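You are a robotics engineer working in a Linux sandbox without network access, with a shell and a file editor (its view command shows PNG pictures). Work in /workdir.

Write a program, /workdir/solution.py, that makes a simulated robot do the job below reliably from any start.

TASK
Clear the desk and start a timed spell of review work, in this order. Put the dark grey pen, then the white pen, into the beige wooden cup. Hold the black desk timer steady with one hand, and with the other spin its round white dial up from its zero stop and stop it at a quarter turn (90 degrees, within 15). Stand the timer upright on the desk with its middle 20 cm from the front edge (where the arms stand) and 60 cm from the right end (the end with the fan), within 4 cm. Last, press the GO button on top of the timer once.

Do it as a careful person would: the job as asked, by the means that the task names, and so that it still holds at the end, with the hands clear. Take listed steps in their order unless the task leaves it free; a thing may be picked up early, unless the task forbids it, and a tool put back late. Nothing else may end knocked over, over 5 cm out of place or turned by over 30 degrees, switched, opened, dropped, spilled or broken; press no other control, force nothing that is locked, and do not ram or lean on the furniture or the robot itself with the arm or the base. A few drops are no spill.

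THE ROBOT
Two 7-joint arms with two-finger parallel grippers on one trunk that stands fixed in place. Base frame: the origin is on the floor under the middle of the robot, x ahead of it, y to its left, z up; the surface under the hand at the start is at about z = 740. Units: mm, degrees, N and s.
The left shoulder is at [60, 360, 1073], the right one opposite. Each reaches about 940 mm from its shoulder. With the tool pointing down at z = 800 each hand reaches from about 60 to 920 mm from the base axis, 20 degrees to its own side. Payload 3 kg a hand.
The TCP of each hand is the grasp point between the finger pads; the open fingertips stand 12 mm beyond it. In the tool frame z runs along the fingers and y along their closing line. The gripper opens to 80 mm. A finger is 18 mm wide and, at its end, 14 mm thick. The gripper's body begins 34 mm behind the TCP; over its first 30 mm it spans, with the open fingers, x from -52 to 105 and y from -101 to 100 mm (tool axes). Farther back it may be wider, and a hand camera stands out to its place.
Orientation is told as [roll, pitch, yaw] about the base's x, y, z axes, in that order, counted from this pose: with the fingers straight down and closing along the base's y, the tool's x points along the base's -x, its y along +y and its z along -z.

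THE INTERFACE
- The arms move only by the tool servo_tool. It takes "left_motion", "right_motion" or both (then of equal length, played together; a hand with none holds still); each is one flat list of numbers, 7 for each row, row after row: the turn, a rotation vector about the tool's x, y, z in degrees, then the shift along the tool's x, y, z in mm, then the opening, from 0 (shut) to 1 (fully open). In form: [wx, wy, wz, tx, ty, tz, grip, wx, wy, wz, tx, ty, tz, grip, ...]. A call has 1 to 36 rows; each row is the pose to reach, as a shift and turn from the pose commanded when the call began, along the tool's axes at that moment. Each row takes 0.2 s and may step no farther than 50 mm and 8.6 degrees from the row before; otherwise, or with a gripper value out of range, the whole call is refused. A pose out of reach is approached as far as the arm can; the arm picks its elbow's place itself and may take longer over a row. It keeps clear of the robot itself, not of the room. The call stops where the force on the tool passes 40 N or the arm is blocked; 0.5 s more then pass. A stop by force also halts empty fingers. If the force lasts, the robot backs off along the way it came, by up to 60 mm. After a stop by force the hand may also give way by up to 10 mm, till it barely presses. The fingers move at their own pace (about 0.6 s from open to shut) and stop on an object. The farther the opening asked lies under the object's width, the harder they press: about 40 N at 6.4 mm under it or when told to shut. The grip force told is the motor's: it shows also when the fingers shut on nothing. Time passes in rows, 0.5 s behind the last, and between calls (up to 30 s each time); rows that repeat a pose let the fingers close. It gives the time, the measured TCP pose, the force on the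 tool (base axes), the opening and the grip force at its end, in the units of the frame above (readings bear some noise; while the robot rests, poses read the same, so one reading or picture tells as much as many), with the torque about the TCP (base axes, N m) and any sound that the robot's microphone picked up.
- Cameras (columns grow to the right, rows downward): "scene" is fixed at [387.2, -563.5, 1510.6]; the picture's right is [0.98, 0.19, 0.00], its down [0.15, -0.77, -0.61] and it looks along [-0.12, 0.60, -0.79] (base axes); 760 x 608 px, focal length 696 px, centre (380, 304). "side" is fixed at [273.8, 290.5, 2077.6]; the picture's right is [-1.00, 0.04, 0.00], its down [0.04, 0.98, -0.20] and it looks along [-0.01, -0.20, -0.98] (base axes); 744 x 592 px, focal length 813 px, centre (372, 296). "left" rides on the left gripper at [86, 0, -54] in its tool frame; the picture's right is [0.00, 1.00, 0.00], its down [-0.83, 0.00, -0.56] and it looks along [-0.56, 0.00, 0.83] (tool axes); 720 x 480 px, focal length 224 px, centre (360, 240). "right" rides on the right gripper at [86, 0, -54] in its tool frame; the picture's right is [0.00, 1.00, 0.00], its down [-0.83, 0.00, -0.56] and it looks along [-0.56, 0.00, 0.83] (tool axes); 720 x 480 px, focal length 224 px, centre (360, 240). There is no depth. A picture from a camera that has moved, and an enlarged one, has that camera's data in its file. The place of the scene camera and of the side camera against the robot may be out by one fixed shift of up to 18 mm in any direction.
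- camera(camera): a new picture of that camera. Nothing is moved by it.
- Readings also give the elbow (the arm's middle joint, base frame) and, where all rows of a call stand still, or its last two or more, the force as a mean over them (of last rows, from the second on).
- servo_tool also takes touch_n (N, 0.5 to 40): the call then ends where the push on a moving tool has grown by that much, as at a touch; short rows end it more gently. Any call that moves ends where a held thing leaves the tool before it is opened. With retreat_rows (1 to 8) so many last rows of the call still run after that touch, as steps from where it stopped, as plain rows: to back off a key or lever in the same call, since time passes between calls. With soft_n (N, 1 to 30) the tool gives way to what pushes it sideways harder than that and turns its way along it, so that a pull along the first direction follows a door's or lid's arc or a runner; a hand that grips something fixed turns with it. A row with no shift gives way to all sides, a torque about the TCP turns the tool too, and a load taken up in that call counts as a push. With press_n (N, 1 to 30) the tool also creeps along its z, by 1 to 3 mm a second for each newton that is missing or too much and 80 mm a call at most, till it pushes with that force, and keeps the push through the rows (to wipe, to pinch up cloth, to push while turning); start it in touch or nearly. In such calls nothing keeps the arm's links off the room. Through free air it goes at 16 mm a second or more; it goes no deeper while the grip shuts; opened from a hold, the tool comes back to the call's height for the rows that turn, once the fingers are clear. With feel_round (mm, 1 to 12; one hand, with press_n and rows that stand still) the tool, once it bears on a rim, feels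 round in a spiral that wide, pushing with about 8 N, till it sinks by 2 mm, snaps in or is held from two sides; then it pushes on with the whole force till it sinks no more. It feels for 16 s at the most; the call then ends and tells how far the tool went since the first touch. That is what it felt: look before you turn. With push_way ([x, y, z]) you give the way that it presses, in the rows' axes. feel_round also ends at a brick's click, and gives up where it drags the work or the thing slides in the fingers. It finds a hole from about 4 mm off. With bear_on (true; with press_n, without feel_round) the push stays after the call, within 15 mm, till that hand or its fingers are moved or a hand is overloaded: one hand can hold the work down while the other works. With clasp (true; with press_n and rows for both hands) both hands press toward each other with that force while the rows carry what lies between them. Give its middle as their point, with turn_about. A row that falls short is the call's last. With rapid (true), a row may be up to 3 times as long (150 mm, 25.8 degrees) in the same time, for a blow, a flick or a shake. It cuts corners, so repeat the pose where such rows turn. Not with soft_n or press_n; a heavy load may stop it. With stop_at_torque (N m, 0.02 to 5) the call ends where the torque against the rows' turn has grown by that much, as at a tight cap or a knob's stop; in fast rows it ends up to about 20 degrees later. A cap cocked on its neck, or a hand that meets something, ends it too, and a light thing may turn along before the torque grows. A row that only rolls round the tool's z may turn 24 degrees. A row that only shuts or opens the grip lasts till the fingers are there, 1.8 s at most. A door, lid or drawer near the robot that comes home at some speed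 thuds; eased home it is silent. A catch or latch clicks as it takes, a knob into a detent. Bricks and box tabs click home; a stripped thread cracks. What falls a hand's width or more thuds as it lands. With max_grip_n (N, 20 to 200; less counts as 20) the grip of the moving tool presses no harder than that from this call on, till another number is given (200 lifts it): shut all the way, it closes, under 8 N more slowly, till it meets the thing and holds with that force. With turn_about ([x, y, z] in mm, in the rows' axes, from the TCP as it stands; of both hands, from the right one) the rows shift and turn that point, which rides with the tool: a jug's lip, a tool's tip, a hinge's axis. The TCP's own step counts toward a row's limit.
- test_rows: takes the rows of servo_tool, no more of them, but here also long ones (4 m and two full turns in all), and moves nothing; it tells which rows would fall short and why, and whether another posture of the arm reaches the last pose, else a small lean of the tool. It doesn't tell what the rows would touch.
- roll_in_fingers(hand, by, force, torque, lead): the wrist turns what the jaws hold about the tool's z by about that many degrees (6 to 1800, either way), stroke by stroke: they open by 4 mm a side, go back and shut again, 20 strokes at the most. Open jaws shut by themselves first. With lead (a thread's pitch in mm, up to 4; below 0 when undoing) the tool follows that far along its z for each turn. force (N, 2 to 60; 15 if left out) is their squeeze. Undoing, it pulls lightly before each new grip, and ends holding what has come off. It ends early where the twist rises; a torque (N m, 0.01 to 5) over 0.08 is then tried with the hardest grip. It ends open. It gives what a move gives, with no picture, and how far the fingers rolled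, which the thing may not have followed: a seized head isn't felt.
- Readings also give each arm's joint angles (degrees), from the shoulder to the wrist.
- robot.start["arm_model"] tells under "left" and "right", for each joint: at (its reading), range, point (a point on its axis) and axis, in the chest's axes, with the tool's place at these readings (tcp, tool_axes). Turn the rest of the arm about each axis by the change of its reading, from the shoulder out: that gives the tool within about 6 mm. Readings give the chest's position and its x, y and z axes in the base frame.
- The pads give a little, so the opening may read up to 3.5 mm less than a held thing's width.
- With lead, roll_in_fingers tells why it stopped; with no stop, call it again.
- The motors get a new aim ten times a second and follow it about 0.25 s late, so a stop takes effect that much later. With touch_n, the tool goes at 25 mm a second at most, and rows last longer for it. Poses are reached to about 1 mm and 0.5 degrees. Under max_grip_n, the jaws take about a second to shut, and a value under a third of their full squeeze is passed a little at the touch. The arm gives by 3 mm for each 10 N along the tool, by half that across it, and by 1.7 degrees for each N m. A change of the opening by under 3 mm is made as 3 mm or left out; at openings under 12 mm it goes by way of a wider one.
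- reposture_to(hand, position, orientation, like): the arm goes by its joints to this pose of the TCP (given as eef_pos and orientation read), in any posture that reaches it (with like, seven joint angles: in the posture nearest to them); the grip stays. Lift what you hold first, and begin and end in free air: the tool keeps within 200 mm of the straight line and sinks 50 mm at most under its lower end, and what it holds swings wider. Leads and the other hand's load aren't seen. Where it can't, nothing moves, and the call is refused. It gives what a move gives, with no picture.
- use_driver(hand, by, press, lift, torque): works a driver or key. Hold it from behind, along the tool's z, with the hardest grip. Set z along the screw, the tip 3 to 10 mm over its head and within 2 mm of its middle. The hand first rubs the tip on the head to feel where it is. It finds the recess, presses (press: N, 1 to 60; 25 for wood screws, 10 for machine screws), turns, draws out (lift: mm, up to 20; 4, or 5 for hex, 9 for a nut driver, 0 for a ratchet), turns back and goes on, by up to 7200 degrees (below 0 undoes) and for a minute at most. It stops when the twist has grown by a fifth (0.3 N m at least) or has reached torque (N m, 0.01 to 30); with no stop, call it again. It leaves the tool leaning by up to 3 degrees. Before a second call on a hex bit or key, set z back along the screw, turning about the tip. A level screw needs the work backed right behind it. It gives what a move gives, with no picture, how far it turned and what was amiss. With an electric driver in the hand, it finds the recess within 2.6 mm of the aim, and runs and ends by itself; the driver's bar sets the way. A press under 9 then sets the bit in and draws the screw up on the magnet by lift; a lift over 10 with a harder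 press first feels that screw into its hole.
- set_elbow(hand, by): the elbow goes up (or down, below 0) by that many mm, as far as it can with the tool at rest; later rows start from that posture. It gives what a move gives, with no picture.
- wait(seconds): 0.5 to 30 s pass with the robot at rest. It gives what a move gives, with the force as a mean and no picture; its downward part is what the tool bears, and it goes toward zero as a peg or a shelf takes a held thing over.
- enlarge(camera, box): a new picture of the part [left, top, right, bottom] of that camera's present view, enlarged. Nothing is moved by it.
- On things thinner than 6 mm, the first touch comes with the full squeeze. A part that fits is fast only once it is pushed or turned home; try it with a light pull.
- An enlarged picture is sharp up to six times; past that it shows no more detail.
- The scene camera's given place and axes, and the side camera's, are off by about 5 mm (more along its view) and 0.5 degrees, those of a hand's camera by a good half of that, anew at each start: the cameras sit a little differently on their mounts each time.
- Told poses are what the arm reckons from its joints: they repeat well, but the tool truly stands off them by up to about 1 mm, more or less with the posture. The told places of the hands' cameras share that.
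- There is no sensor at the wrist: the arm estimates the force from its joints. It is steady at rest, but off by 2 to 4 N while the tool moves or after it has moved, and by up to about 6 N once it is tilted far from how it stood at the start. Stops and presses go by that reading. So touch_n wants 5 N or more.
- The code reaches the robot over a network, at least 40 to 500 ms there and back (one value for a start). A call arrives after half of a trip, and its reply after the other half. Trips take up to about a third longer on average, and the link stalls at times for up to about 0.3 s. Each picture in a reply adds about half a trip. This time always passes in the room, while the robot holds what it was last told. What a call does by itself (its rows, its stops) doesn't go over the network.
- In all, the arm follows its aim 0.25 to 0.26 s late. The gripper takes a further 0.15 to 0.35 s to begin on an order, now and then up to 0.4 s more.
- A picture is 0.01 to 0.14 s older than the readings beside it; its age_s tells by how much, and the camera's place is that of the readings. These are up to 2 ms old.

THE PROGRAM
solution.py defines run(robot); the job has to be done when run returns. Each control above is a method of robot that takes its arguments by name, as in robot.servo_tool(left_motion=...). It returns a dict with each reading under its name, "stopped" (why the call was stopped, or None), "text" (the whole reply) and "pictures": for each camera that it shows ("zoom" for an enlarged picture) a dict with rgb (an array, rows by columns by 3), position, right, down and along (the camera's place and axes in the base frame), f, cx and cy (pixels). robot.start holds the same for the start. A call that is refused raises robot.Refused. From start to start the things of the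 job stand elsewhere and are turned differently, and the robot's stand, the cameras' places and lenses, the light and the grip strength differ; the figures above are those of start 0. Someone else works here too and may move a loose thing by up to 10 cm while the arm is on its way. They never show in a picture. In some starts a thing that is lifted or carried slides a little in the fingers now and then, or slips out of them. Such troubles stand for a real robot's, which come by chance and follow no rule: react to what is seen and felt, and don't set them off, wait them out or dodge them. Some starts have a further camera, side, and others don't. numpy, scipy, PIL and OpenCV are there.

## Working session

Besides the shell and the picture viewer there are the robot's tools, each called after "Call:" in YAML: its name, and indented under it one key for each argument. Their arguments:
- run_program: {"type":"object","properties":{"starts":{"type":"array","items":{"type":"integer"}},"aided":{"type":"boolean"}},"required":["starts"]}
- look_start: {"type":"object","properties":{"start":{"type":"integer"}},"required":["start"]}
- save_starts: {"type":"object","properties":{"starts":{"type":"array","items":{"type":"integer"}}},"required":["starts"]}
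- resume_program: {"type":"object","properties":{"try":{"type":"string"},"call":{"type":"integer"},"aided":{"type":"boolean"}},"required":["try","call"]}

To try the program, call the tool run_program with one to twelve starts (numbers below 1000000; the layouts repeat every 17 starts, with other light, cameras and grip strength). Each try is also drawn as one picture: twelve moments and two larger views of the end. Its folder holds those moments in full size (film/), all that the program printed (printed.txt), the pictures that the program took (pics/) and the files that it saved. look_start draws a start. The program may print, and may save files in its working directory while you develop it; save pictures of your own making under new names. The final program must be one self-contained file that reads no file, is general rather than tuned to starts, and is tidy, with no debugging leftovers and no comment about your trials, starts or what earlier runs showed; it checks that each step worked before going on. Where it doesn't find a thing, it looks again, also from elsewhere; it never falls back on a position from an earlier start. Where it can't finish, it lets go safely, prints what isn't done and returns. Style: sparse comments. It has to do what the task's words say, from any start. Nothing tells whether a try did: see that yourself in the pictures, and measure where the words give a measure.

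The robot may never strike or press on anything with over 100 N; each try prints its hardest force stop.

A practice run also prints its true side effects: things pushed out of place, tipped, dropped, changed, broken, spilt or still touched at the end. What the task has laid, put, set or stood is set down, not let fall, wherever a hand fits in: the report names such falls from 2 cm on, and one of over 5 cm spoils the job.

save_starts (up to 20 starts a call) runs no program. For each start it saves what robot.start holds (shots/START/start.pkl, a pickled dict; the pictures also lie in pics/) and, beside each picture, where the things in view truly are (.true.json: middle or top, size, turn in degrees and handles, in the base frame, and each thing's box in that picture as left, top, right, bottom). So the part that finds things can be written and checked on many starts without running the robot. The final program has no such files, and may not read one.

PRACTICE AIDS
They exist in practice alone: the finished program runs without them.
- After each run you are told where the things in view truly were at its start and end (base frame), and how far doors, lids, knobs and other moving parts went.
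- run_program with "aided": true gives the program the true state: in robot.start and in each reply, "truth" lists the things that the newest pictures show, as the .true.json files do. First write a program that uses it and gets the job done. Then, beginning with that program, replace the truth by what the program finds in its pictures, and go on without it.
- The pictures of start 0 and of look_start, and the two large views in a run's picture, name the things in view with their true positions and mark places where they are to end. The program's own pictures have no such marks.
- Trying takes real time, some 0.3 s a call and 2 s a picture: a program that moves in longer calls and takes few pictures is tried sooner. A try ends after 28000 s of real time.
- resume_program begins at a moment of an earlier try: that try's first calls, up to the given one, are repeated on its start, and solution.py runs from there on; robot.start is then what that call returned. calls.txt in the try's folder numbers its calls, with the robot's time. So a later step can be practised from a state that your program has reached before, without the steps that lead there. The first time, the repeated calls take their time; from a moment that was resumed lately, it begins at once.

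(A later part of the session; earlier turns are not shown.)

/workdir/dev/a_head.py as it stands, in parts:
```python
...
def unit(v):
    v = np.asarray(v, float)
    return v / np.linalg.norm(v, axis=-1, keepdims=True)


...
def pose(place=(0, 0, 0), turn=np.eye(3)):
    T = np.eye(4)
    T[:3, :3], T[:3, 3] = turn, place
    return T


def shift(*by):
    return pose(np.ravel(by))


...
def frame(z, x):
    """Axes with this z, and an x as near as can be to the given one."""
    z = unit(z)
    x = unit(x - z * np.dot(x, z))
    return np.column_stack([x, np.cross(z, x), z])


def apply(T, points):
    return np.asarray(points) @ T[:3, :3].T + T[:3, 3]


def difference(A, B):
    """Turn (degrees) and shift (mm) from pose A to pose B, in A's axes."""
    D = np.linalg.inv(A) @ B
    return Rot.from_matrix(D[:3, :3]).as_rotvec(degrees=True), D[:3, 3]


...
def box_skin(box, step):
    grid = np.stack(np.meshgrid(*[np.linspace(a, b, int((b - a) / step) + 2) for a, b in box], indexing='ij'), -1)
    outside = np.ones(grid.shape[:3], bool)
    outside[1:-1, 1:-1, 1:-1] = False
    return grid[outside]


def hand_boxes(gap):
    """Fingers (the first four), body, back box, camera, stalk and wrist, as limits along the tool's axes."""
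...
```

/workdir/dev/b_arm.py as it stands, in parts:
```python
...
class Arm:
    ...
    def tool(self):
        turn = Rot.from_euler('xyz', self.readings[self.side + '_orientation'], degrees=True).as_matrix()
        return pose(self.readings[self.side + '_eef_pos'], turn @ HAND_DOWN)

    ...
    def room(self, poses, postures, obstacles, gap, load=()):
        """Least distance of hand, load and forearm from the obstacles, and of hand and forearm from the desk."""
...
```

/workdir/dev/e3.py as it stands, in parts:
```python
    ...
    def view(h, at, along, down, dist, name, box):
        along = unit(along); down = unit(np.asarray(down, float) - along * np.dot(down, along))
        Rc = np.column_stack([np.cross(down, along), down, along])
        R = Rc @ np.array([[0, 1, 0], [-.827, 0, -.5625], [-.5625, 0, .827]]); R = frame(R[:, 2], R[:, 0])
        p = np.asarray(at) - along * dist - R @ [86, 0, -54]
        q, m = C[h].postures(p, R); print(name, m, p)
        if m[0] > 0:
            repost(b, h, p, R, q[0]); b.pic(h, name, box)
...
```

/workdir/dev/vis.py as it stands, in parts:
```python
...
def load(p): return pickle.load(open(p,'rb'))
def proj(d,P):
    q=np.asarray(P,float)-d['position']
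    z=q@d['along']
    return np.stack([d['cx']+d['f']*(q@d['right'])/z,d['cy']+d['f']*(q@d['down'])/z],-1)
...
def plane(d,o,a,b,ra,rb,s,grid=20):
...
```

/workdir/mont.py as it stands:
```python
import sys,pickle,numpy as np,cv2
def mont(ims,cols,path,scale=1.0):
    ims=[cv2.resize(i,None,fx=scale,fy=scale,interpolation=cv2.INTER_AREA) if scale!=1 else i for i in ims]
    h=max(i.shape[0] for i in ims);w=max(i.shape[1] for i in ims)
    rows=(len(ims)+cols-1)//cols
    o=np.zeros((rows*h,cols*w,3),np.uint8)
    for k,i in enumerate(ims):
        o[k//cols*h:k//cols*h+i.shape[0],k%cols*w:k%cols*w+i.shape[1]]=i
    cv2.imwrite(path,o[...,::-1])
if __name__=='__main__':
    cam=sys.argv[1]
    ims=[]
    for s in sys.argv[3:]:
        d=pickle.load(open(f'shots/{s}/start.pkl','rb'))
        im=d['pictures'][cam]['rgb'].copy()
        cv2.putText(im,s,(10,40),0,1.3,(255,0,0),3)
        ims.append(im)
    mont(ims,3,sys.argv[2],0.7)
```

```bash
cd /workdir; ls runs; ls runs/013_start12 | head -80; ls runs/*/p*_survey.pkl | wc -l; for n in penhover heldpen cupcheck cuptop timerhover heldtimer dial standdial; do echo $n $(ls runs/*/p*_$n.pkl | wc -l); done; python3 - <<'E'
import pickle,sys,json
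d=pickle.load(open('runs/013_start12/p01_survey.pkl','rb'))
for k,v in d['truth'].items(): print(k,json.dumps(v))
E
```

```text
002_start0
003_start0
004_start0
005_start0
005_start2
006_start0
007_start1
007_start2
007_start3
008_start0
008_start4
008_start5
009_start5
009_start6
009_start7
009_start8
010_start10
010_start11
010_start22
010_start25
010_start9
011_start9
013_start12
013_start13
013_start14
013_start15
013_start16
013_start23
calls.txt
film
film.png
log.txt
p01_survey.pkl
p02_survey.pkl
p03_penhover.pkl
p04_penhover.pkl
p05_heldpen.pkl
p06_heldpen.pkl
p07_heldpen.pkl
p08_heldpen.pkl
p09_cupcheck.pkl
p10_cupcheck.pkl
p11_cupcheck.pkl
p12_cuptop.pkl
p13_survey.pkl
p14_survey.pkl
p15_penhover.pkl
p16_penhover.pkl
p17_heldpen.pkl
p18_heldpen.pkl
p19_heldpen.pkl
p20_heldpen.pkl
p21_cupcheck.pkl
p22_cupcheck.pkl
p23_cupcheck.pkl
p24_cuptop.pkl
p25_survey.pkl
p26_survey.pkl
p27_timerhover.pkl
p28_timerhover.pkl
p29_timerhover.pkl
p30_heldtimer.pkl
p31_heldtimer.pkl
p32_dial.pkl
p33_dial.pkl
p34_dial.pkl
p35_dial.pkl
p36_heldtimer.pkl
p37_heldtimer.pkl
p38_survey.pkl
p39_survey.pkl
p40_timerhover.pkl
p41_standdial.pkl
p42_timerhover.pkl
p43_timerhover.pkl
p44_survey.pkl
p45_survey.pkl
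pics
printed.txt
solution.py
248
penhover 88
heldpen 147
cupcheck 96
cuptop 40
timerhover 122
heldtimer 77
dial 82
standdial 16
pen135 {"name": "pen", "centre": [413.0, 458.0, 744.0], "size": [135.0, 8.0, 9.0], "yaw": -176.0, "tilt": 0, "foot_top_z": [740.0, 749.0]}
wooden pen cup {"name": "wooden pen cup", "centre": [522.0, -168.0, 782.0], "size": [62.0, 62.0, 85.0], "yaw": 90.0, "tilt": 0, "foot_top_z": [740.0, 825.0]}
pen122 {"name": "pen", "centre": [324.0, -32.0, 745.0], "size": [122.0, 10.0, 10.0], "yaw": -68.0, "tilt": 0, "foot_top_z": [740.0, 750.0]}
desk timer {"name": "desk timer", "centre": [487.0, 207.0, 782.0], "size": [125.0, 45.0, 83.0], "yaw": 54.0, "tilt": 0, "foot_top_z": [740.0, 823.0]}
timer dial {"name": "timer dial", "centre": [493.0, 168.0, 784.0], "handles": [[501.0, 162.0, 784.0]], "moves": "turns", "axis": [-0.81, 0.59, 0.0], "pivot": [489.0, 171.0, 784.0], "now": 0.0, "shut_open": [0.0, 300.0]}
desk front strip {"name": "desk front strip", "top": [420.0, 300.0, 740.0], "size": [1200.0, 240.0], "yaw": -90.0}
timer start button {"name": "timer start button", "centre": [505.0, 231.0, 823.0], "handles": [[505.0, 231.0, 825.0]], "moves": "slides", "axis": [0.0, 0.0, -1.0], "now": -0.0, "shut_open": [0.0, 2.0]}
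```

```bash
cd /workdir; python3 - <<'E'
import pickle,glob
from mont import mont
ims=[]
for s in (12,13,14):
    for k in (1,2):
        ims.append(pickle.load(open(f'runs/013_start{s}/p0{k}_survey.pkl','rb'))['rgb'])
mont(ims,2,'v/s.png')
E
```

```text
(no output)
```

View /workdir/v/s.png

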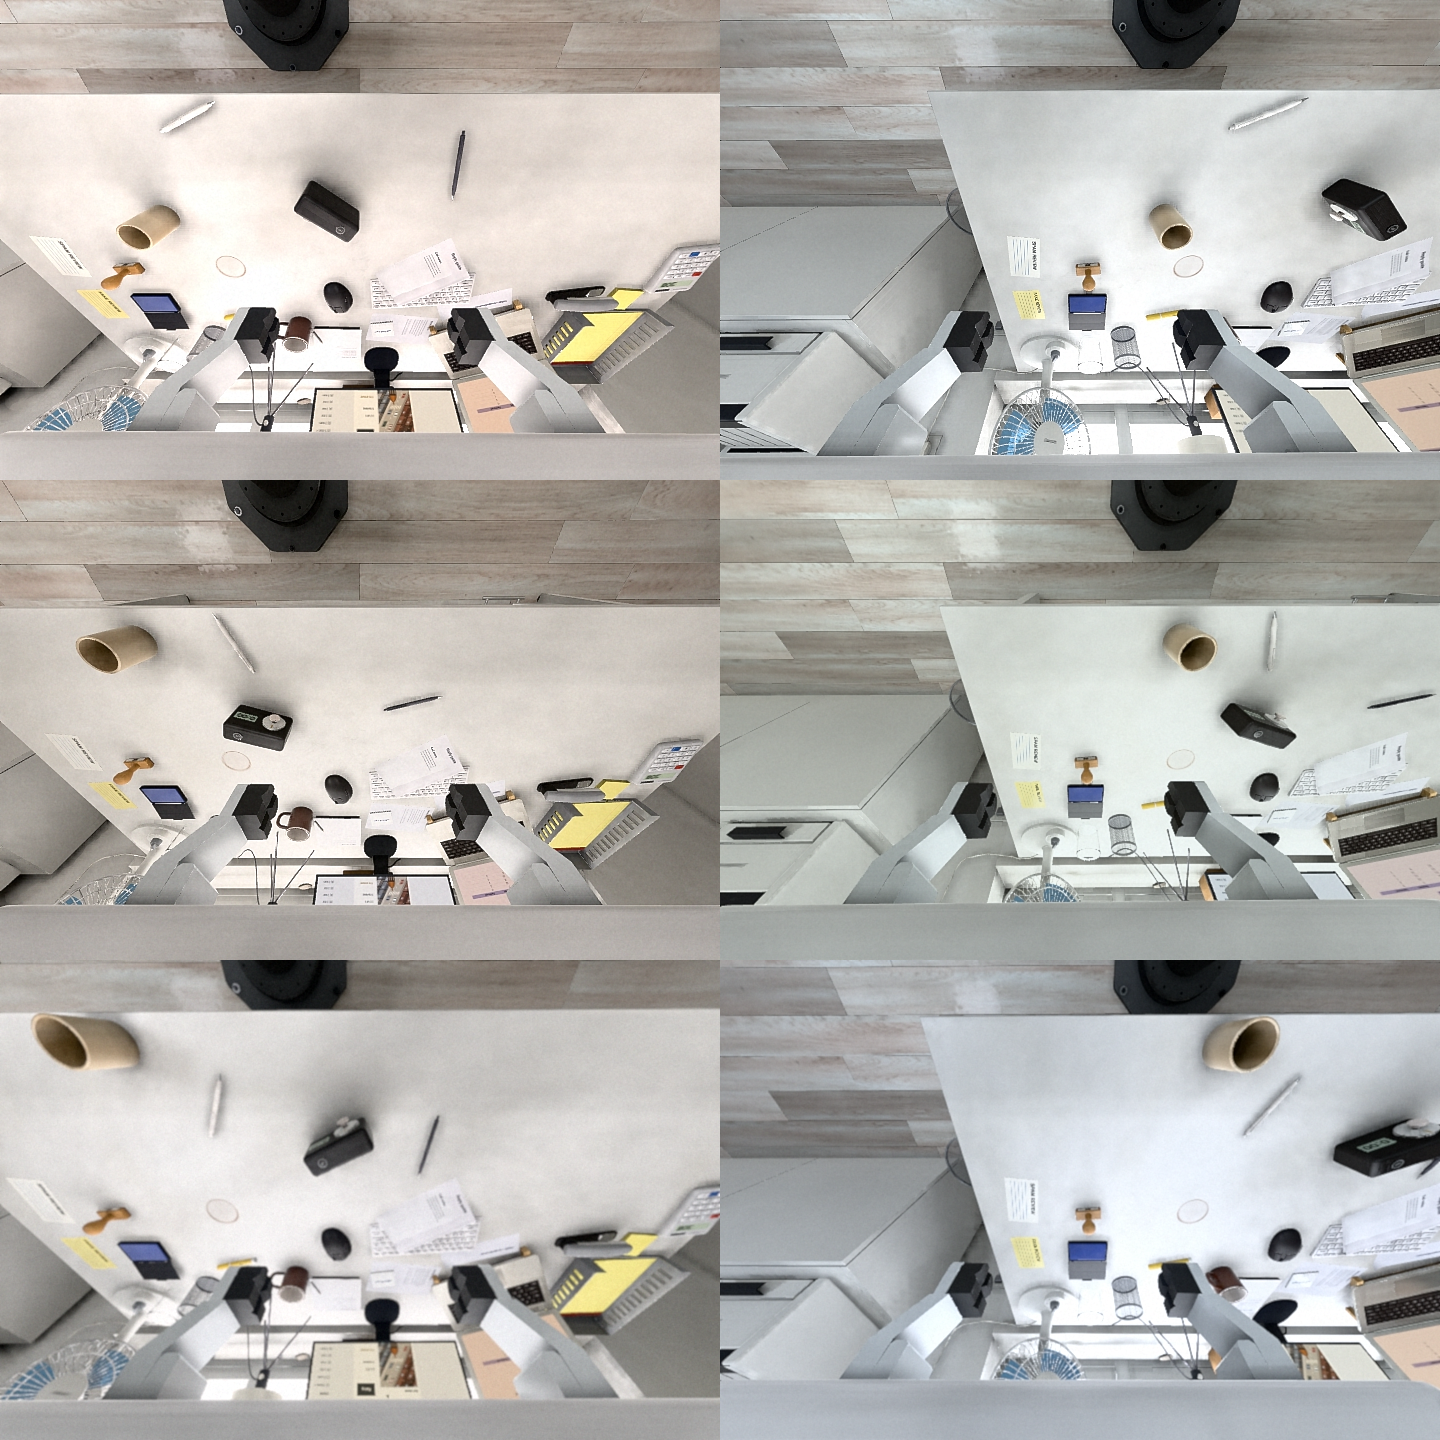

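```bash
cd /workdir; python3 - <<'E'
import pickle,glob
from mont import mont
ims=[]
for s in (12,14,16):
    fs=sorted(glob.glob(f'runs/013_start{s}/p*_penhover.pkl'))
    for f in fs[:4]:
        ims.append(pickle.load(open(f,'rb'))['rgb'][:420,240:480])
mont(ims,6,'v/s.png')
ims=[]
for s in (12,14,16):
    fs=sorted(glob.glob(f'runs/013_start{s}/p*_heldpen.pkl'))
    for f in fs[:8]:
        ims.append(pickle.load(open(f,'rb'))['rgb'][30:410,300:420])
mont(ims,12,'v/t.png')
E
```

```text
(no output)
```

View /workdir/v/s.png

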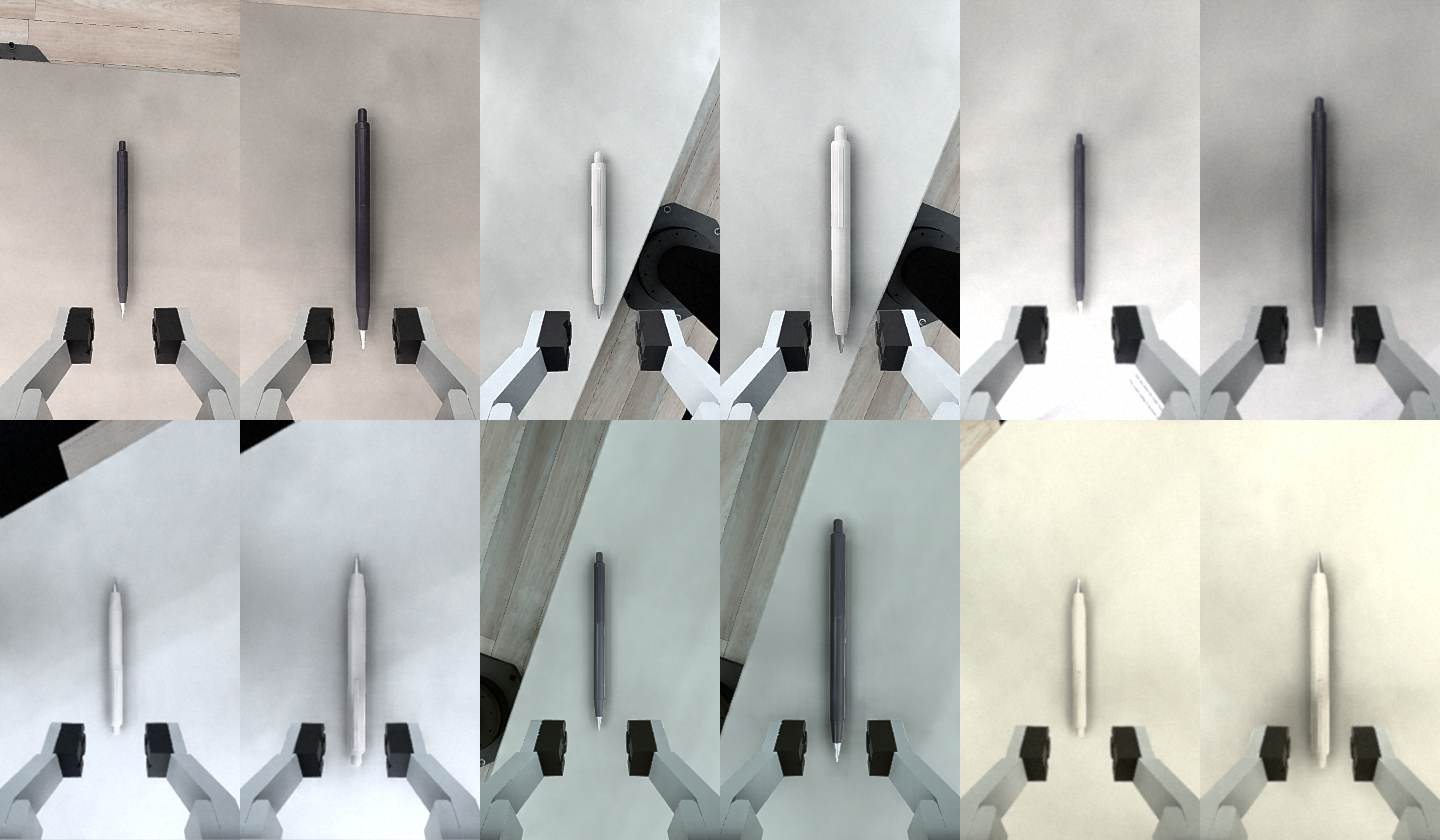

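View /workdir/v/t.png

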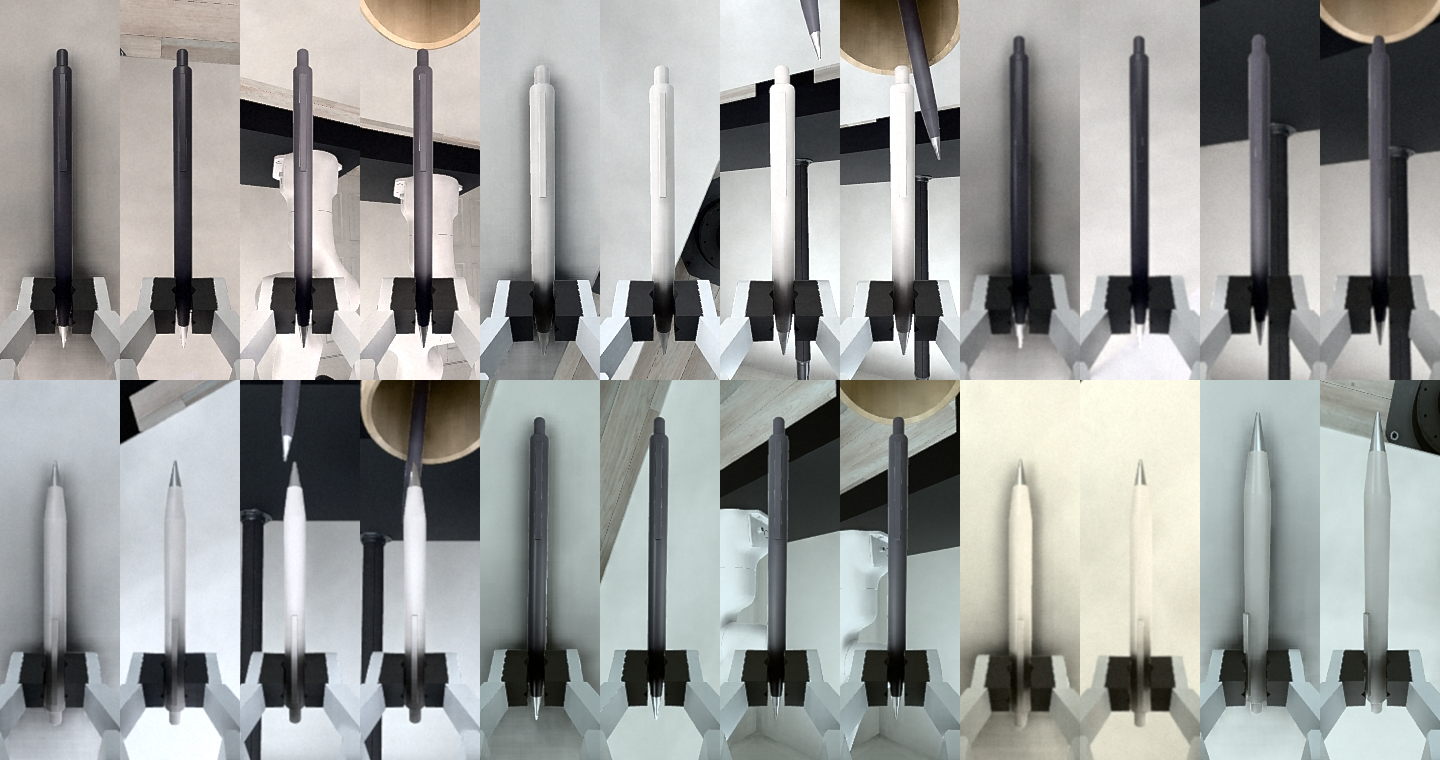

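```bash
cd /workdir; python3 - <<'E'
import pickle,glob,sys
sys.path.insert(0,'dev')
from vis import *
from mont import mont
ims=[]
for s,k in ((12,0),(12,4),(16,0),(16,4)):
    f=sorted(glob.glob(f'runs/013_start{s}/p*_heldpen.pkl'))[k]
    d=load(f); L=d['extra'][0]; t=d['truth']['pen%d'%L]
    a=np.radians(t['yaw']); h=np.array([np.cos(a),np.sin(a),0])
    ims.append(plane(d,t['centre'],h,np.cross([0,0,1],h),(-75,75),(-10,10),9,10))
    print(f,t)
mont(ims,1,'v/s.png')
ims=[]
for s in (12,14,16):
    for n in ('timerhover','heldtimer'):
        fs=sorted(glob.glob(f'runs/013_start{s}/p*_{n}.pkl'))
        for f in (fs[:3]+fs[-3:] if n=='timerhover' else fs[:2]):
            ims.append(load(f)['rgb'])
mont(ims,4,'v/t.png',0.5)
E
```

```text
runs/013_start12/p05_heldpen.pkl {'name': 'pen', 'centre': [413.0, 458.0, 744.0], 'size': [135.0, 8.0, 9.0], 'yaw': -176.0, 'tilt': 0, 'foot_top_z': [740.0, 749.0]}
runs/013_start12/p17_heldpen.pkl {'name': 'pen', 'centre': [324.0, -32.0, 745.0], 'size': [122.0, 10.0, 10.0], 'yaw': -68.0, 'tilt': 0, 'foot_top_z': [740.0, 750.0]}
runs/013_start16/p05_heldpen.pkl {'name': 'pen', 'centre': [388.0, 433.0, 744.0], 'size': [135.0, 8.0, 9.0], 'yaw': 110.0, 'tilt': 0, 'foot_top_z': [740.0, 749.0]}
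runs/013_start16/p17_heldpen.pkl {'name': 'pen', 'centre': [505.0, -318.0, 745.0], 'size': [122.0, 10.0, 10.0], 'yaw': -44.0, 'tilt': 0, 'foot_top_z': [740.0, 750.0]}
```

View /workdir/v/s.png

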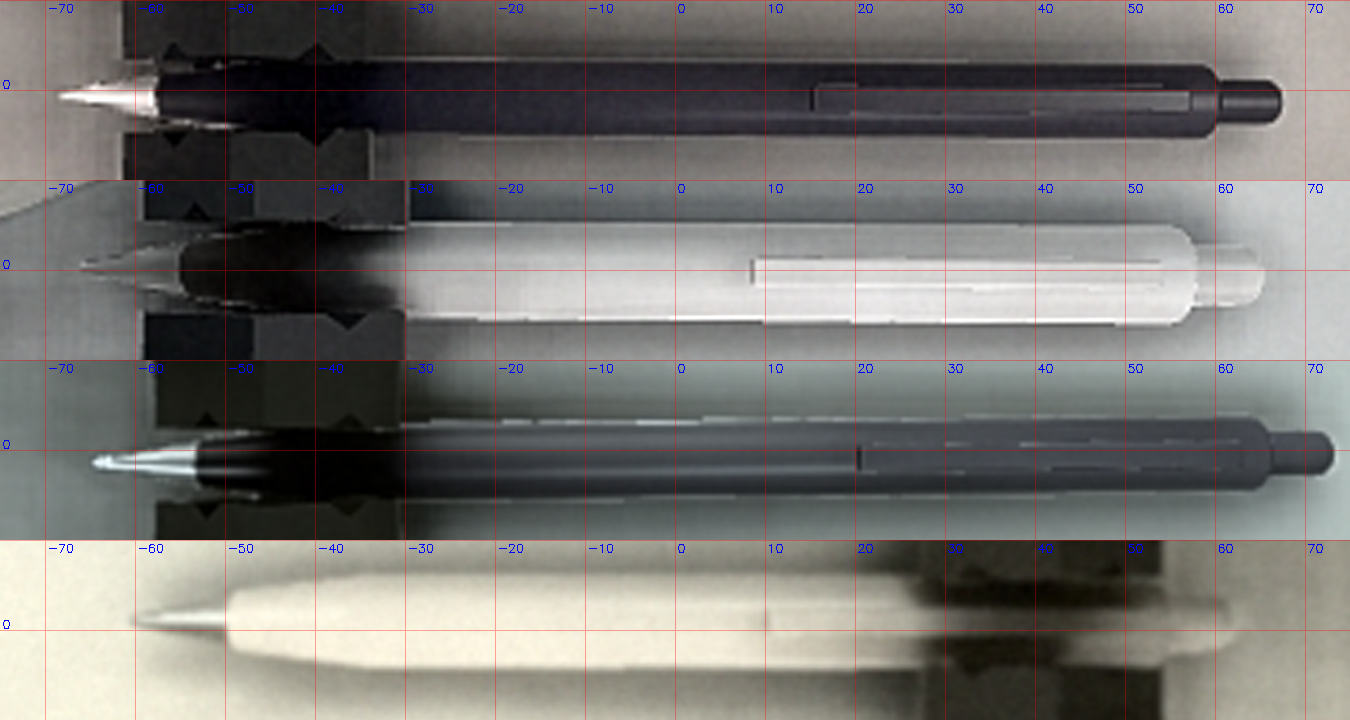

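View /workdir/v/t.png

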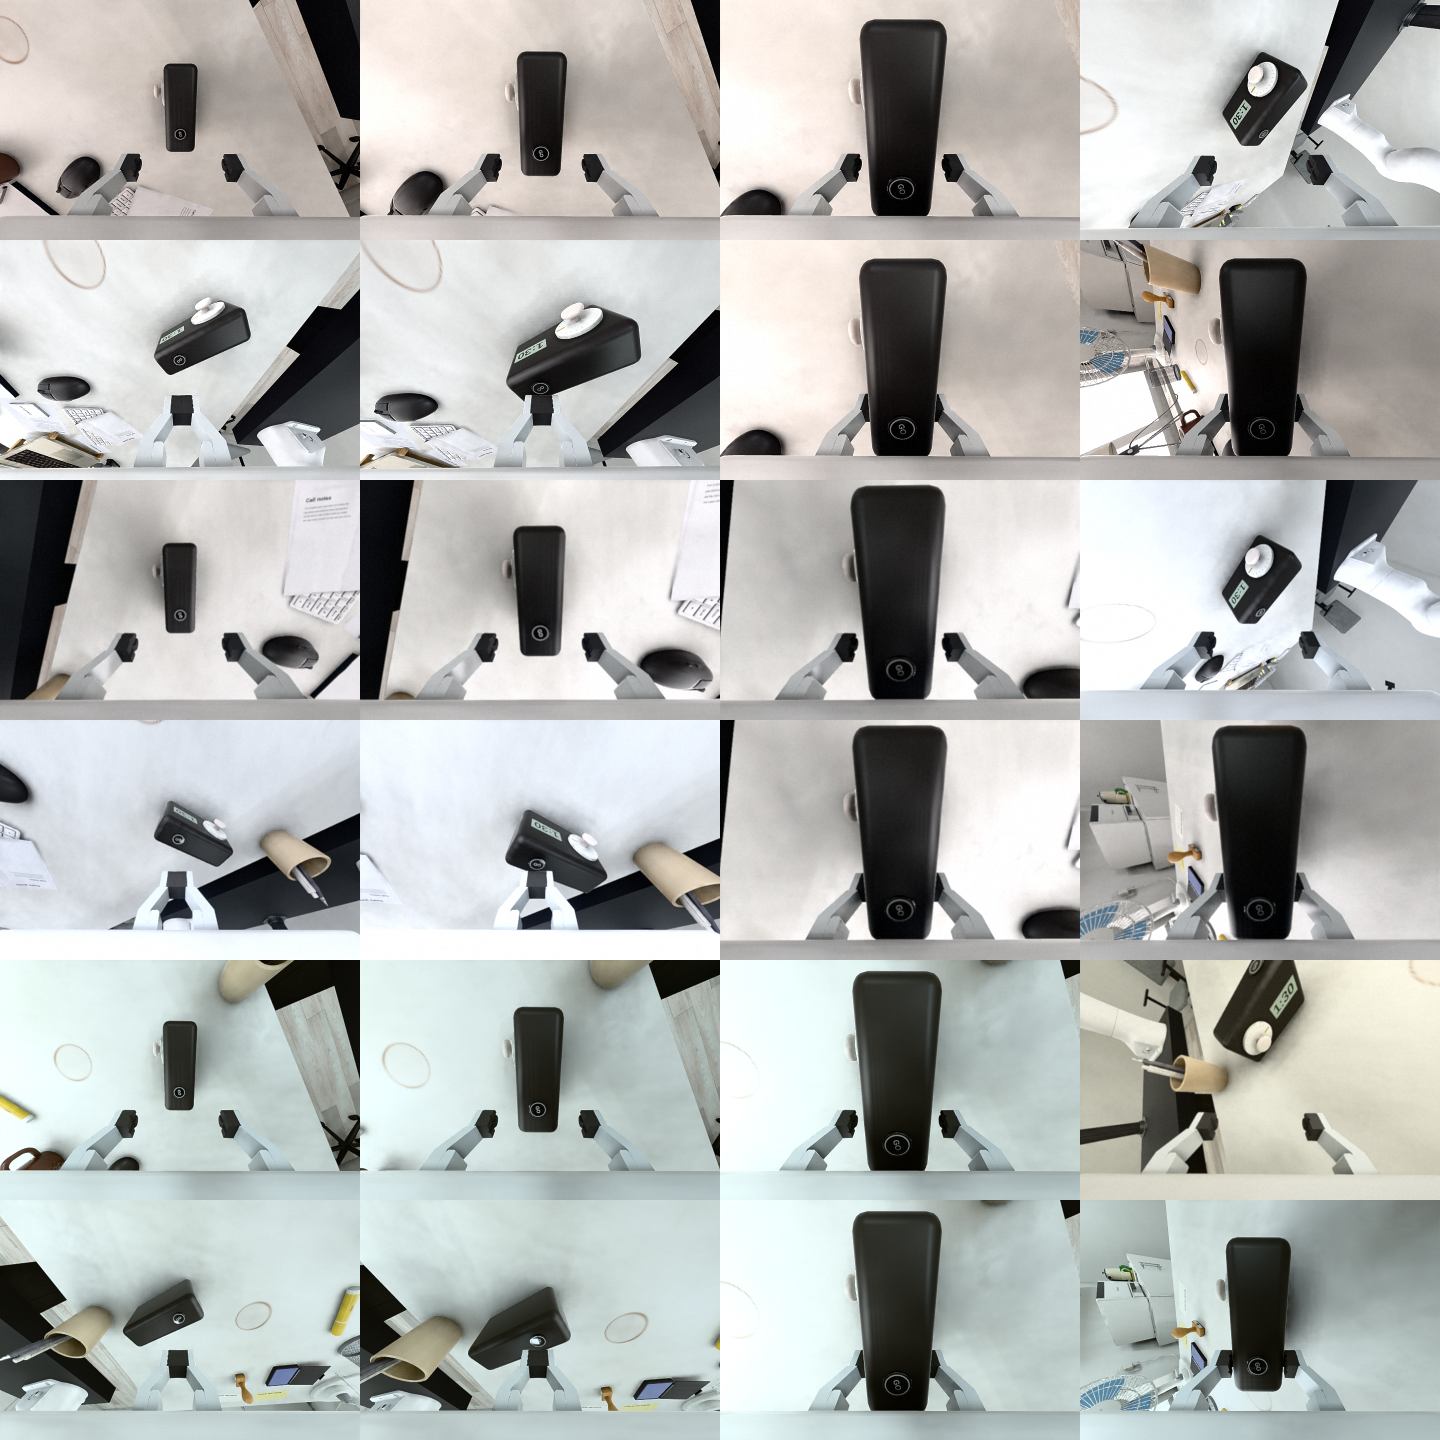

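```bash
cd /workdir; python3 - <<'E'
import pickle,glob,sys
sys.path.insert(0,'dev')
from vis import *
from mont import mont
ims=[]
for s,k in ((12,1),(12,2),(16,1),(13,2)):
    d=load(f'runs/013_start{s}/p0{k}_survey.pkl')
    T=d['tool']; 
    im=cv2.resize(d['rgb'][295:385,215:505],None,fx=5,fy=5,interpolation=cv2.INTER_CUBIC)
    for sg in (1,-1):
      for x in (-9,9):
        for y in (40,54):
            for z in (12,-7):
                u=(proj(d,T[:3,3]+T[:3,:3]@[x,sg*y,z])-[215,295])*5
                cv2.circle(im,(int(u[0]),int(u[1])),3,(255,0,0) if y==40 else (0,200,0),-1)
    ims.append(im); print(d['gap'],d['f'],d['cx'],d['cy'],np.linalg.inv(T)@[*d['position'],1], T[:3,:3].T@d['along'])
mont(ims,1,'v/s.png',0.8)
E
```

```text
79.9 223.6 360.0 240.0 [ 87.6045715   -1.60443548 -54.7558658    1.        ] [-0.5622575  -0.00154336  0.82698115]
79.9 223.6 360.0 240.0 [ 85.40444462   0.54922497 -54.34914158   1.        ] [-5.63660303e-01  2.13713113e-04  8.26085031e-01]
80.1 223.6 360.0 240.0 [ 85.60928063   1.14451607 -54.29724811   1.        ] [-5.61116965e-01 -2.29089878e-04  8.27764568e-01]
80.0 223.6 360.0 240.0 [ 85.2939882    0.34870167 -54.05121631   1.        ] [-5.62245693e-01  4.21217720e-04  8.26919956e-01]
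```

View /workdir/v/s.png

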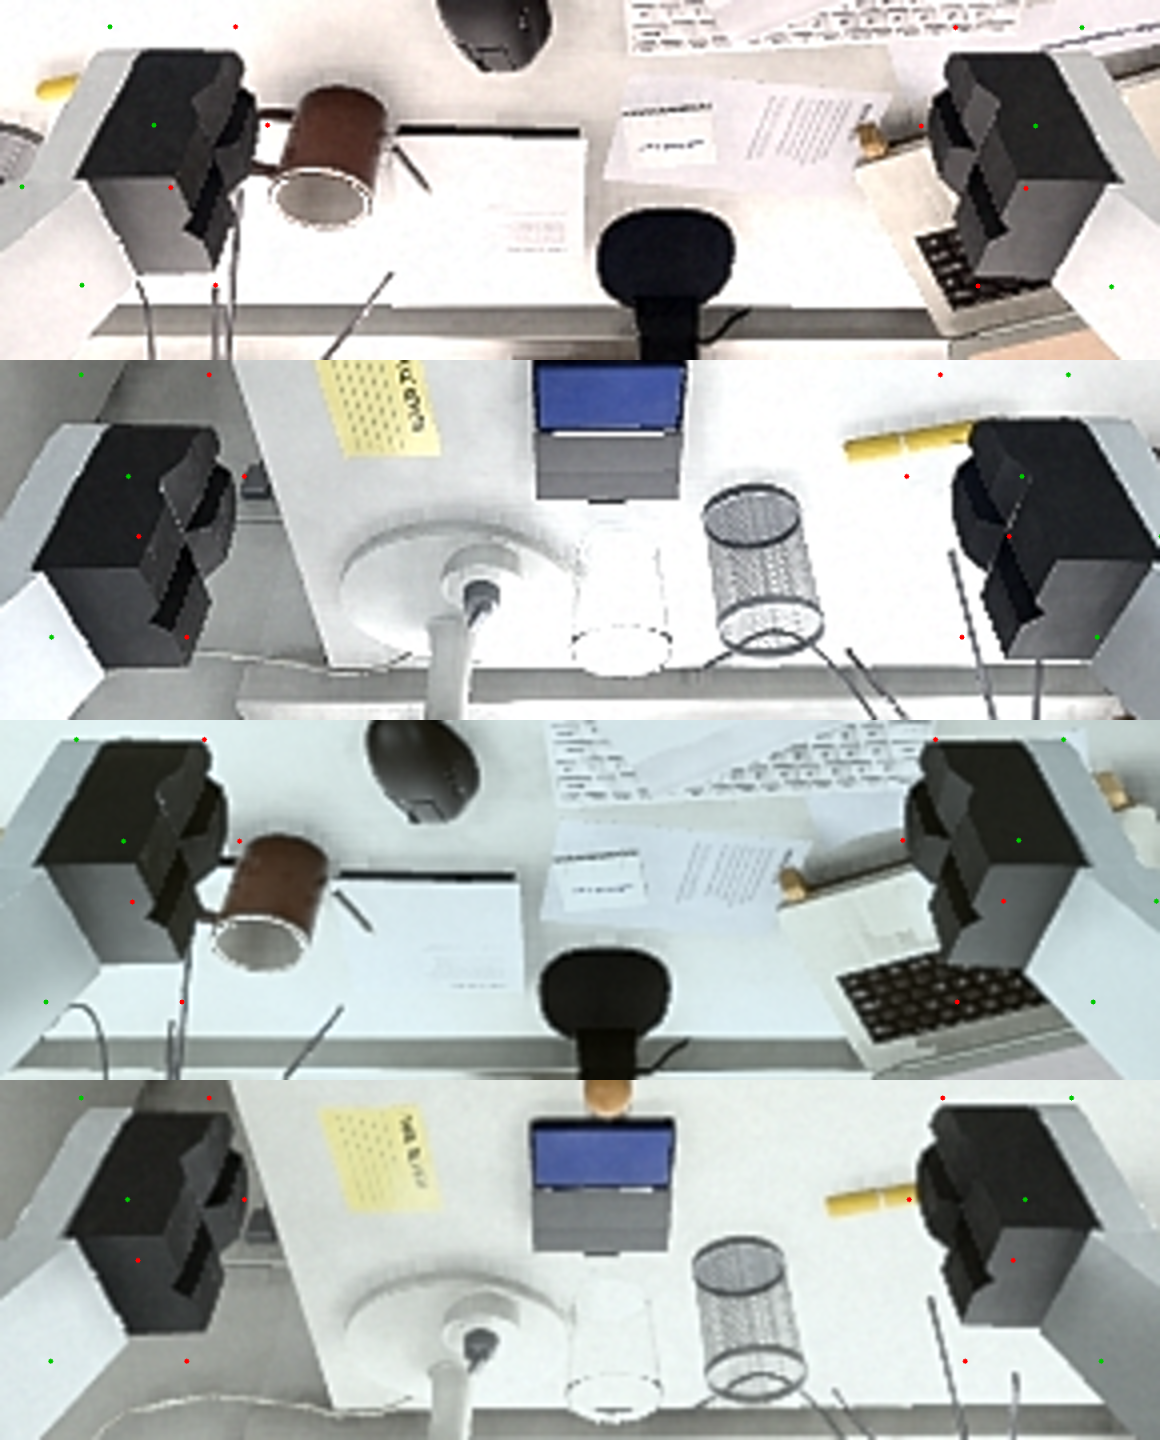

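```bash
cd /workdir; cat > dev/c_vision.py <<'E'
# ---------------------------------------------------------------- sight

class View:
    """A picture from a hand's camera, scaled so that the desk is 1, with NaN where that hand hides the room."""

    def __init__(self, picture, arm):
        self.tool = arm.tool
        self.place = picture['position'] + self.tool[:3, :3] @ arm.camera_error
        self.axes = np.column_stack([picture['right'], picture['down'], picture['along']])
        self.f, self.centre = picture['f'], np.array([picture['cx'], picture['cy']]) - 0.5
        self.rgb = (picture['rgb'] / arm.white).astype(np.float32)
        self.whole = self.rgb.mean(2)
        self.light = self.whole.copy()
        self.warmth = (self.rgb[..., 0] - self.rgb[..., 2]) / (self.light + 0.15)
        boxes = hand_boxes(arm.gap)
        for parts in (boxes[[0, 2]], boxes[[1, 3]], [[[-21, 21], [-102, 102], [-60, -34]]]):
            self.hide(apply(self.tool, np.vstack([box_skin(box, 1e3) for box in parts])), 2)

    def project(self, points):
        local = (points - self.place) @ self.axes
        return self.centre + self.f * local[..., :2] / np.maximum(local[..., 2:], 1)

    def hide(self, points, margin):
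        mask = np.zeros(self.light.shape, np.uint8)
        cv2.fillConvexPoly(mask, cv2.convexHull(np.clip(self.project(points), -3e4, 3e4).round().astype(np.int32)), 1)
        mask = cv2.dilate(mask, np.ones((2 * margin + 1,) * 2, np.uint8)) > 0
        self.light[mask] = self.warmth[mask] = np.nan

    def sample(self, channel, points):
        spots = self.project(points).astype(np.float32).reshape(-1, points.shape[-2], 2)
        return cv2.remap(getattr(self, channel), spots, None, cv2.INTER_LINEAR, borderValue=np.nan).reshape(points.shape[:-1])

    def steps(self, channel, outline, poses, width):
        """For each pose of a thing, by how much the picture's inside exceeds its outside along the outline."""
        points, normals = outline
        width = np.maximum(width, 1.2 / self.f * (apply(poses[len(poses) // 2], points) - self.place) @ self.axes[:, 2:])
        inner, outer = (self.sample(channel, (points + way * width * normals) @ poses[:, :3, :3].transpose(0, 2, 1)
                                    + poses[:, None, :3, 3]) for way in (-1, 1))
        return inner - outer


def mean_seen(values, axis=-1, least=1):
    seen = np.isfinite(values)
    return np.where(seen, values, 0).sum(axis) / np.maximum(seen.sum(axis), least)


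def polygon_outline(corners, eye, count):
    """Evenly spaced points on an open polygon as seen from the eye, and their normals to its left."""
    arc = np.concatenate([[0], np.cumsum(np.linalg.norm(np.diff(unit(corners - eye), axis=0), axis=1) + 1e-9)])
    marks = np.linspace(0, arc[-1], count + 1)
    points = np.column_stack([np.interp(marks, arc, column) for column in corners.T])
    middles = (points[1:] + points[:-1]) / 2
    return middles, unit(np.cross(np.diff(points, axis=0), middles - eye))


def convex(cloud):
    def outline(eye):
        local = (cloud - eye) @ frame(cloud.mean(0) - eye, [0.3, 0.5, 0.8])
        hull = cv2.convexHull(np.float32(local[:, :2] / np.maximum(local[:, 2:], 1)), returnPoints=False)[:, 0]
        return polygon_outline(cloud[[*hull, hull[0]]], eye, 100)
    return outline


def moves(reach, count):
    """A grid of small motions within these limits: turns about x, y, z, then shifts along them."""
    grid = np.stack(np.meshgrid(*[np.linspace(-r, r, count if r else 1) for r in reach], indexing='ij'), -1).reshape(-1, 6)
    poses = np.tile(np.eye(4), (len(grid), 1, 1))
    poses[:, :3, :3], poses[:, :3, 3] = Rot.from_rotvec(grid[:, :3], degrees=True).as_matrix(), grid[:, 3:]
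    return poses


def fit(views, channel, outline, worth, T, reach, pivot=np.eye(4), count=7):
    """Moves a thing, coarse to fine, till its outline lies on edges; returns the edges' mean worth and the pose."""
    reach = np.array(reach, float)
    while True:
        poses = T @ pivot @ moves(reach, count) @ np.linalg.inv(pivot)
        width = 1.6 * reach[3:].max() / (count - 1)
        steps = np.hstack([view.steps(channel, outline(apply(np.linalg.inv(T), view.place)), poses, width) for view in views])
        scores = mean_seen(worth(steps), least=0.3 * steps.shape[1])
        T = poses[np.argmax(scores)]
        if width < 0.25:
            return scores.max(), T
        reach *= 2.8 / (count - 1)


PAD = np.array([[9, 41, 10.5], [9, 48.5, 10.5], [9, 50.5, -7], [9, 49, -7], [-9, 49, -7], [-9, 41, -7]])


def camera_error(view):
    """By how much the camera is off its told place, from where it sees the black pads of the open fingers."""
    def outline(eye):
        sides = polygon_outline(PAD, eye, 50), polygon_outline(PAD[::-1] * [1, -1, 1], eye, 50)
        return np.concatenate(sides, 1)
    score, T = fit([view], 'whole', outline, lambda step: np.tanh(-2 * step), view.tool, [0, 0, 0, 9, 9, 9], count=11)
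    return score, -difference(view.tool, T)[1]
E
cat > dev/vt.py <<'E'
# offline harness
import pickle, glob, sys, time, types, os
np.set_printoptions(precision=1, suppress=True, linewidth=170)
sys.path.insert(0, '/workdir'); from mont import mont
def load(p): return pickle.load(open(p, 'rb'))
RUNS = sorted(r for r in glob.glob('/workdir/runs/*') if glob.glob(r + '/p*_survey.pkl'))
def files(run, name): return sorted(glob.glob(f'{run}/p*_{name}.pkl'))
CAL = {}
def fake(d, run=None):
    white, err = CAL.get((run, d['side']), (np.median(d['rgb'][130:250, 250:470].reshape(-1, 3), axis=0), np.zeros(3)))
    return View(d, types.SimpleNamespace(tool=d['tool'], gap=d['gap'], white=white, camera_error=err))
def calibrate(run):
    for f in files(run, 'survey')[:2]:
        d = load(f); CAL.pop((run, d['side']), None)
        CAL[run, d['side']] = np.median(d['rgb'][130:250, 250:470].reshape(-1, 3), axis=0), camera_error(fake(d))[1]
def true_timer(K):
    t = K['desk timer']; c = np.array(t['centre'])
    z = -unit(K['timer start button']['axis']); y = unit(K['timer dial']['axis'])
    return pose(c - z * 41.7, frame(z, np.cross(y, z)))
def draw(view, im, outline, T, col=(255, 0, 0), k=1, o=(0, 0)):
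    p, n = outline(apply(np.linalg.inv(T), view.place))
    for u in (view.project(apply(T, p)) + 0.5 - o) * k:
        if abs(u).max() < 5000: cv2.circle(im, (int(u[0]), int(u[1])), 1, col, -1)
E
cat > dev/v1.py <<'E'
errs=[];ims=[]
for run in RUNS:
    out={}
    for f in files(run,'survey'):
        d=load(f)
        if d['gap']<79: continue
        v=fake(d); s,e=camera_error(v); out.setdefault(d['side'],[]).append([s,*e])
        if len(ims)<4 and len(out[d['side']])==1 and '013' in run:
            im=cv2.resize(d['rgb'][295:385,215:505],None,fx=4,fy=4,interpolation=cv2.INTER_CUBIC)
            draw(v,im,lambda eye:np.concatenate((polygon_outline(PAD, eye, 50), polygon_outline(PAD[::-1] * [1, -1, 1], eye, 50)),1),v.tool@shift(-e),k=4,o=(215,295)); ims.append(im)
    for k,v in out.items():
        v=np.array(v); errs.append(v[0,1:]); 
    print(run[14:],*[(np.array(v)[0]*[10,1,1,1],np.array(v)[:,1:].std(0).max().round(2)) for v in out.values()])
errs=np.array(errs); print(errs.mean(0),errs.std(0))
mont(ims,1,'/workdir/v/s.png')
E
cat > dev/rv.sh <<'E'
#!/bin/sh
cd /workdir/dev; cat a_head.py b_arm.py c_vision.py d_job.py vt.py $1 > /tmp/rv_$$.py; shift; OMP_NUM_THREADS=1 OPENBLAS_NUM_THREADS=1 python3 /tmp/rv_$$.py "$@" 2>&1 | sed 's/array//g; s/np.float64//g; s/np.float32//g'
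E
time sh dev/rv.sh v1.py
```

```text
007_start1 (([ 5. , -0.3,  0.9, -1.6]), (0.0)) (([ 5.4, -2.5, -0.1, -1.4]), (0.21))
007_start2 (([ 5.4,  0.4,  0.1, -2.7]), (0.0)) (([ 4.4, -5. ,  1.6,  1.9]), (0.24))
007_start3 (([ 4.8, -2.1,  2.6, -3.7]), (0.0)) (([ 5.3, -0.6,  1.1,  0.2]), (0.29))
008_start0 (([ 5.1, -0.5,  3.2, -2.8]), (0.19)) (([ 5.8,  2.6,  0.9, -6.9]), (0.23))
008_start4 (([ 5.6,  1.8,  1.2, -0.9]), (0.19)) (([ 5.4, -0.9,  1. ,  0.9]), (0.22))
008_start5 (([ 5.5, -1.2, -0.6, -1.1]), (0.23)) (([ 6.1,  1.4,  0.1, -2.4]), (0.18))
009_start5 (([ 5.5, -1.2, -0.6, -1.1]), (0.17)) (([ 6.1,  1.4,  0.1, -2.4]), (0.32))
009_start6 (([ 5.9,  6.6,  1.3, -7.7]), (0.17)) (([ 6.5, -0.5, -3.7, -4. ]), (0.29))
009_start7 (([ 5.3,  2.2,  1.9, -4. ]), (0.38)) (([ 5.9,  1.9, -0.1, -2. ]), (0.32))
009_start8 (([ 5.4,  4. , -3.1, -5.4]), (0.27)) (([ 5. , -2.3, -2.1,  2.5]), (0.34))
010_start10 (([ 5.8, -2.8, -0.1,  2.6]), (0.35)) (([ 5.8,  3.1, -0.4, -3.9]), (0.23))
010_start11 (([ 6.2, -1. , -3. ,  0.1]), (0.26)) (([ 5.9, -3.9,  1. , -1.4]), (0.28))
010_start22 (([ 5.7,  1.4, -1.7, -2.7]), (0.25)) (([ 6.2,  3.7, -0.9, -5. ]), (0.3))
010_start25 (([ 5.6, -7.3,  0.4,  1.2]), (0.21)) (([ 4.9, -1.9, -1.3,  3.4]), (0.07))
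010_start9 (([ 6.2, -1.4,  0.8, -0.5]), (0.29)) (([ 5.9, -5.9,  1.9,  3.7]), (0.33))
011_start9 (([ 6.1, -1.3,  1.3, -0.5]), (0.0)) (([ 6.1, -5.9,  1.7,  3.4]), (0.0))
013_start12 (([ 5.1,  0.9,  0.1, -1.5]), (0.35)) (([ 5.1, -1.5, -2.3,  3.3]), (0.22))
013_start13 (([ 5.1,  0.4,  0.4, -2.9]), (0.23)) (([ 5.6,  1.3, -0.8, -3.8]), (0.22))
013_start14 (([ 4.2, -3.7, -0.9,  4. ]), (1.65)) (([ 5.7,  1.5,  3.5, -4.6]), (0.25))
013_start15 (([ 4.6, -0.8, -4.2,  0.5]), (0.21)) (([ 5.5,  2.4,  1.7, -1.4]), (0.23))
013_start16 (([ 4.9, -0.8,  0.6, -3.3]), (0.21)) (([ 5.1,  1.2,  0.3, -2.9]), (0.18))
013_start23 (([ 5. ,  0.5,  1.1, -1.3]), (0.26)) (([ 5.3, -1.2,  1.7,  1.8]), (0.16))
[-0.4  0.1 -1.3] [2.7 1.7 2.8]
real	0m9.579s
user	0m9.420s
sys	0m0.605s
```

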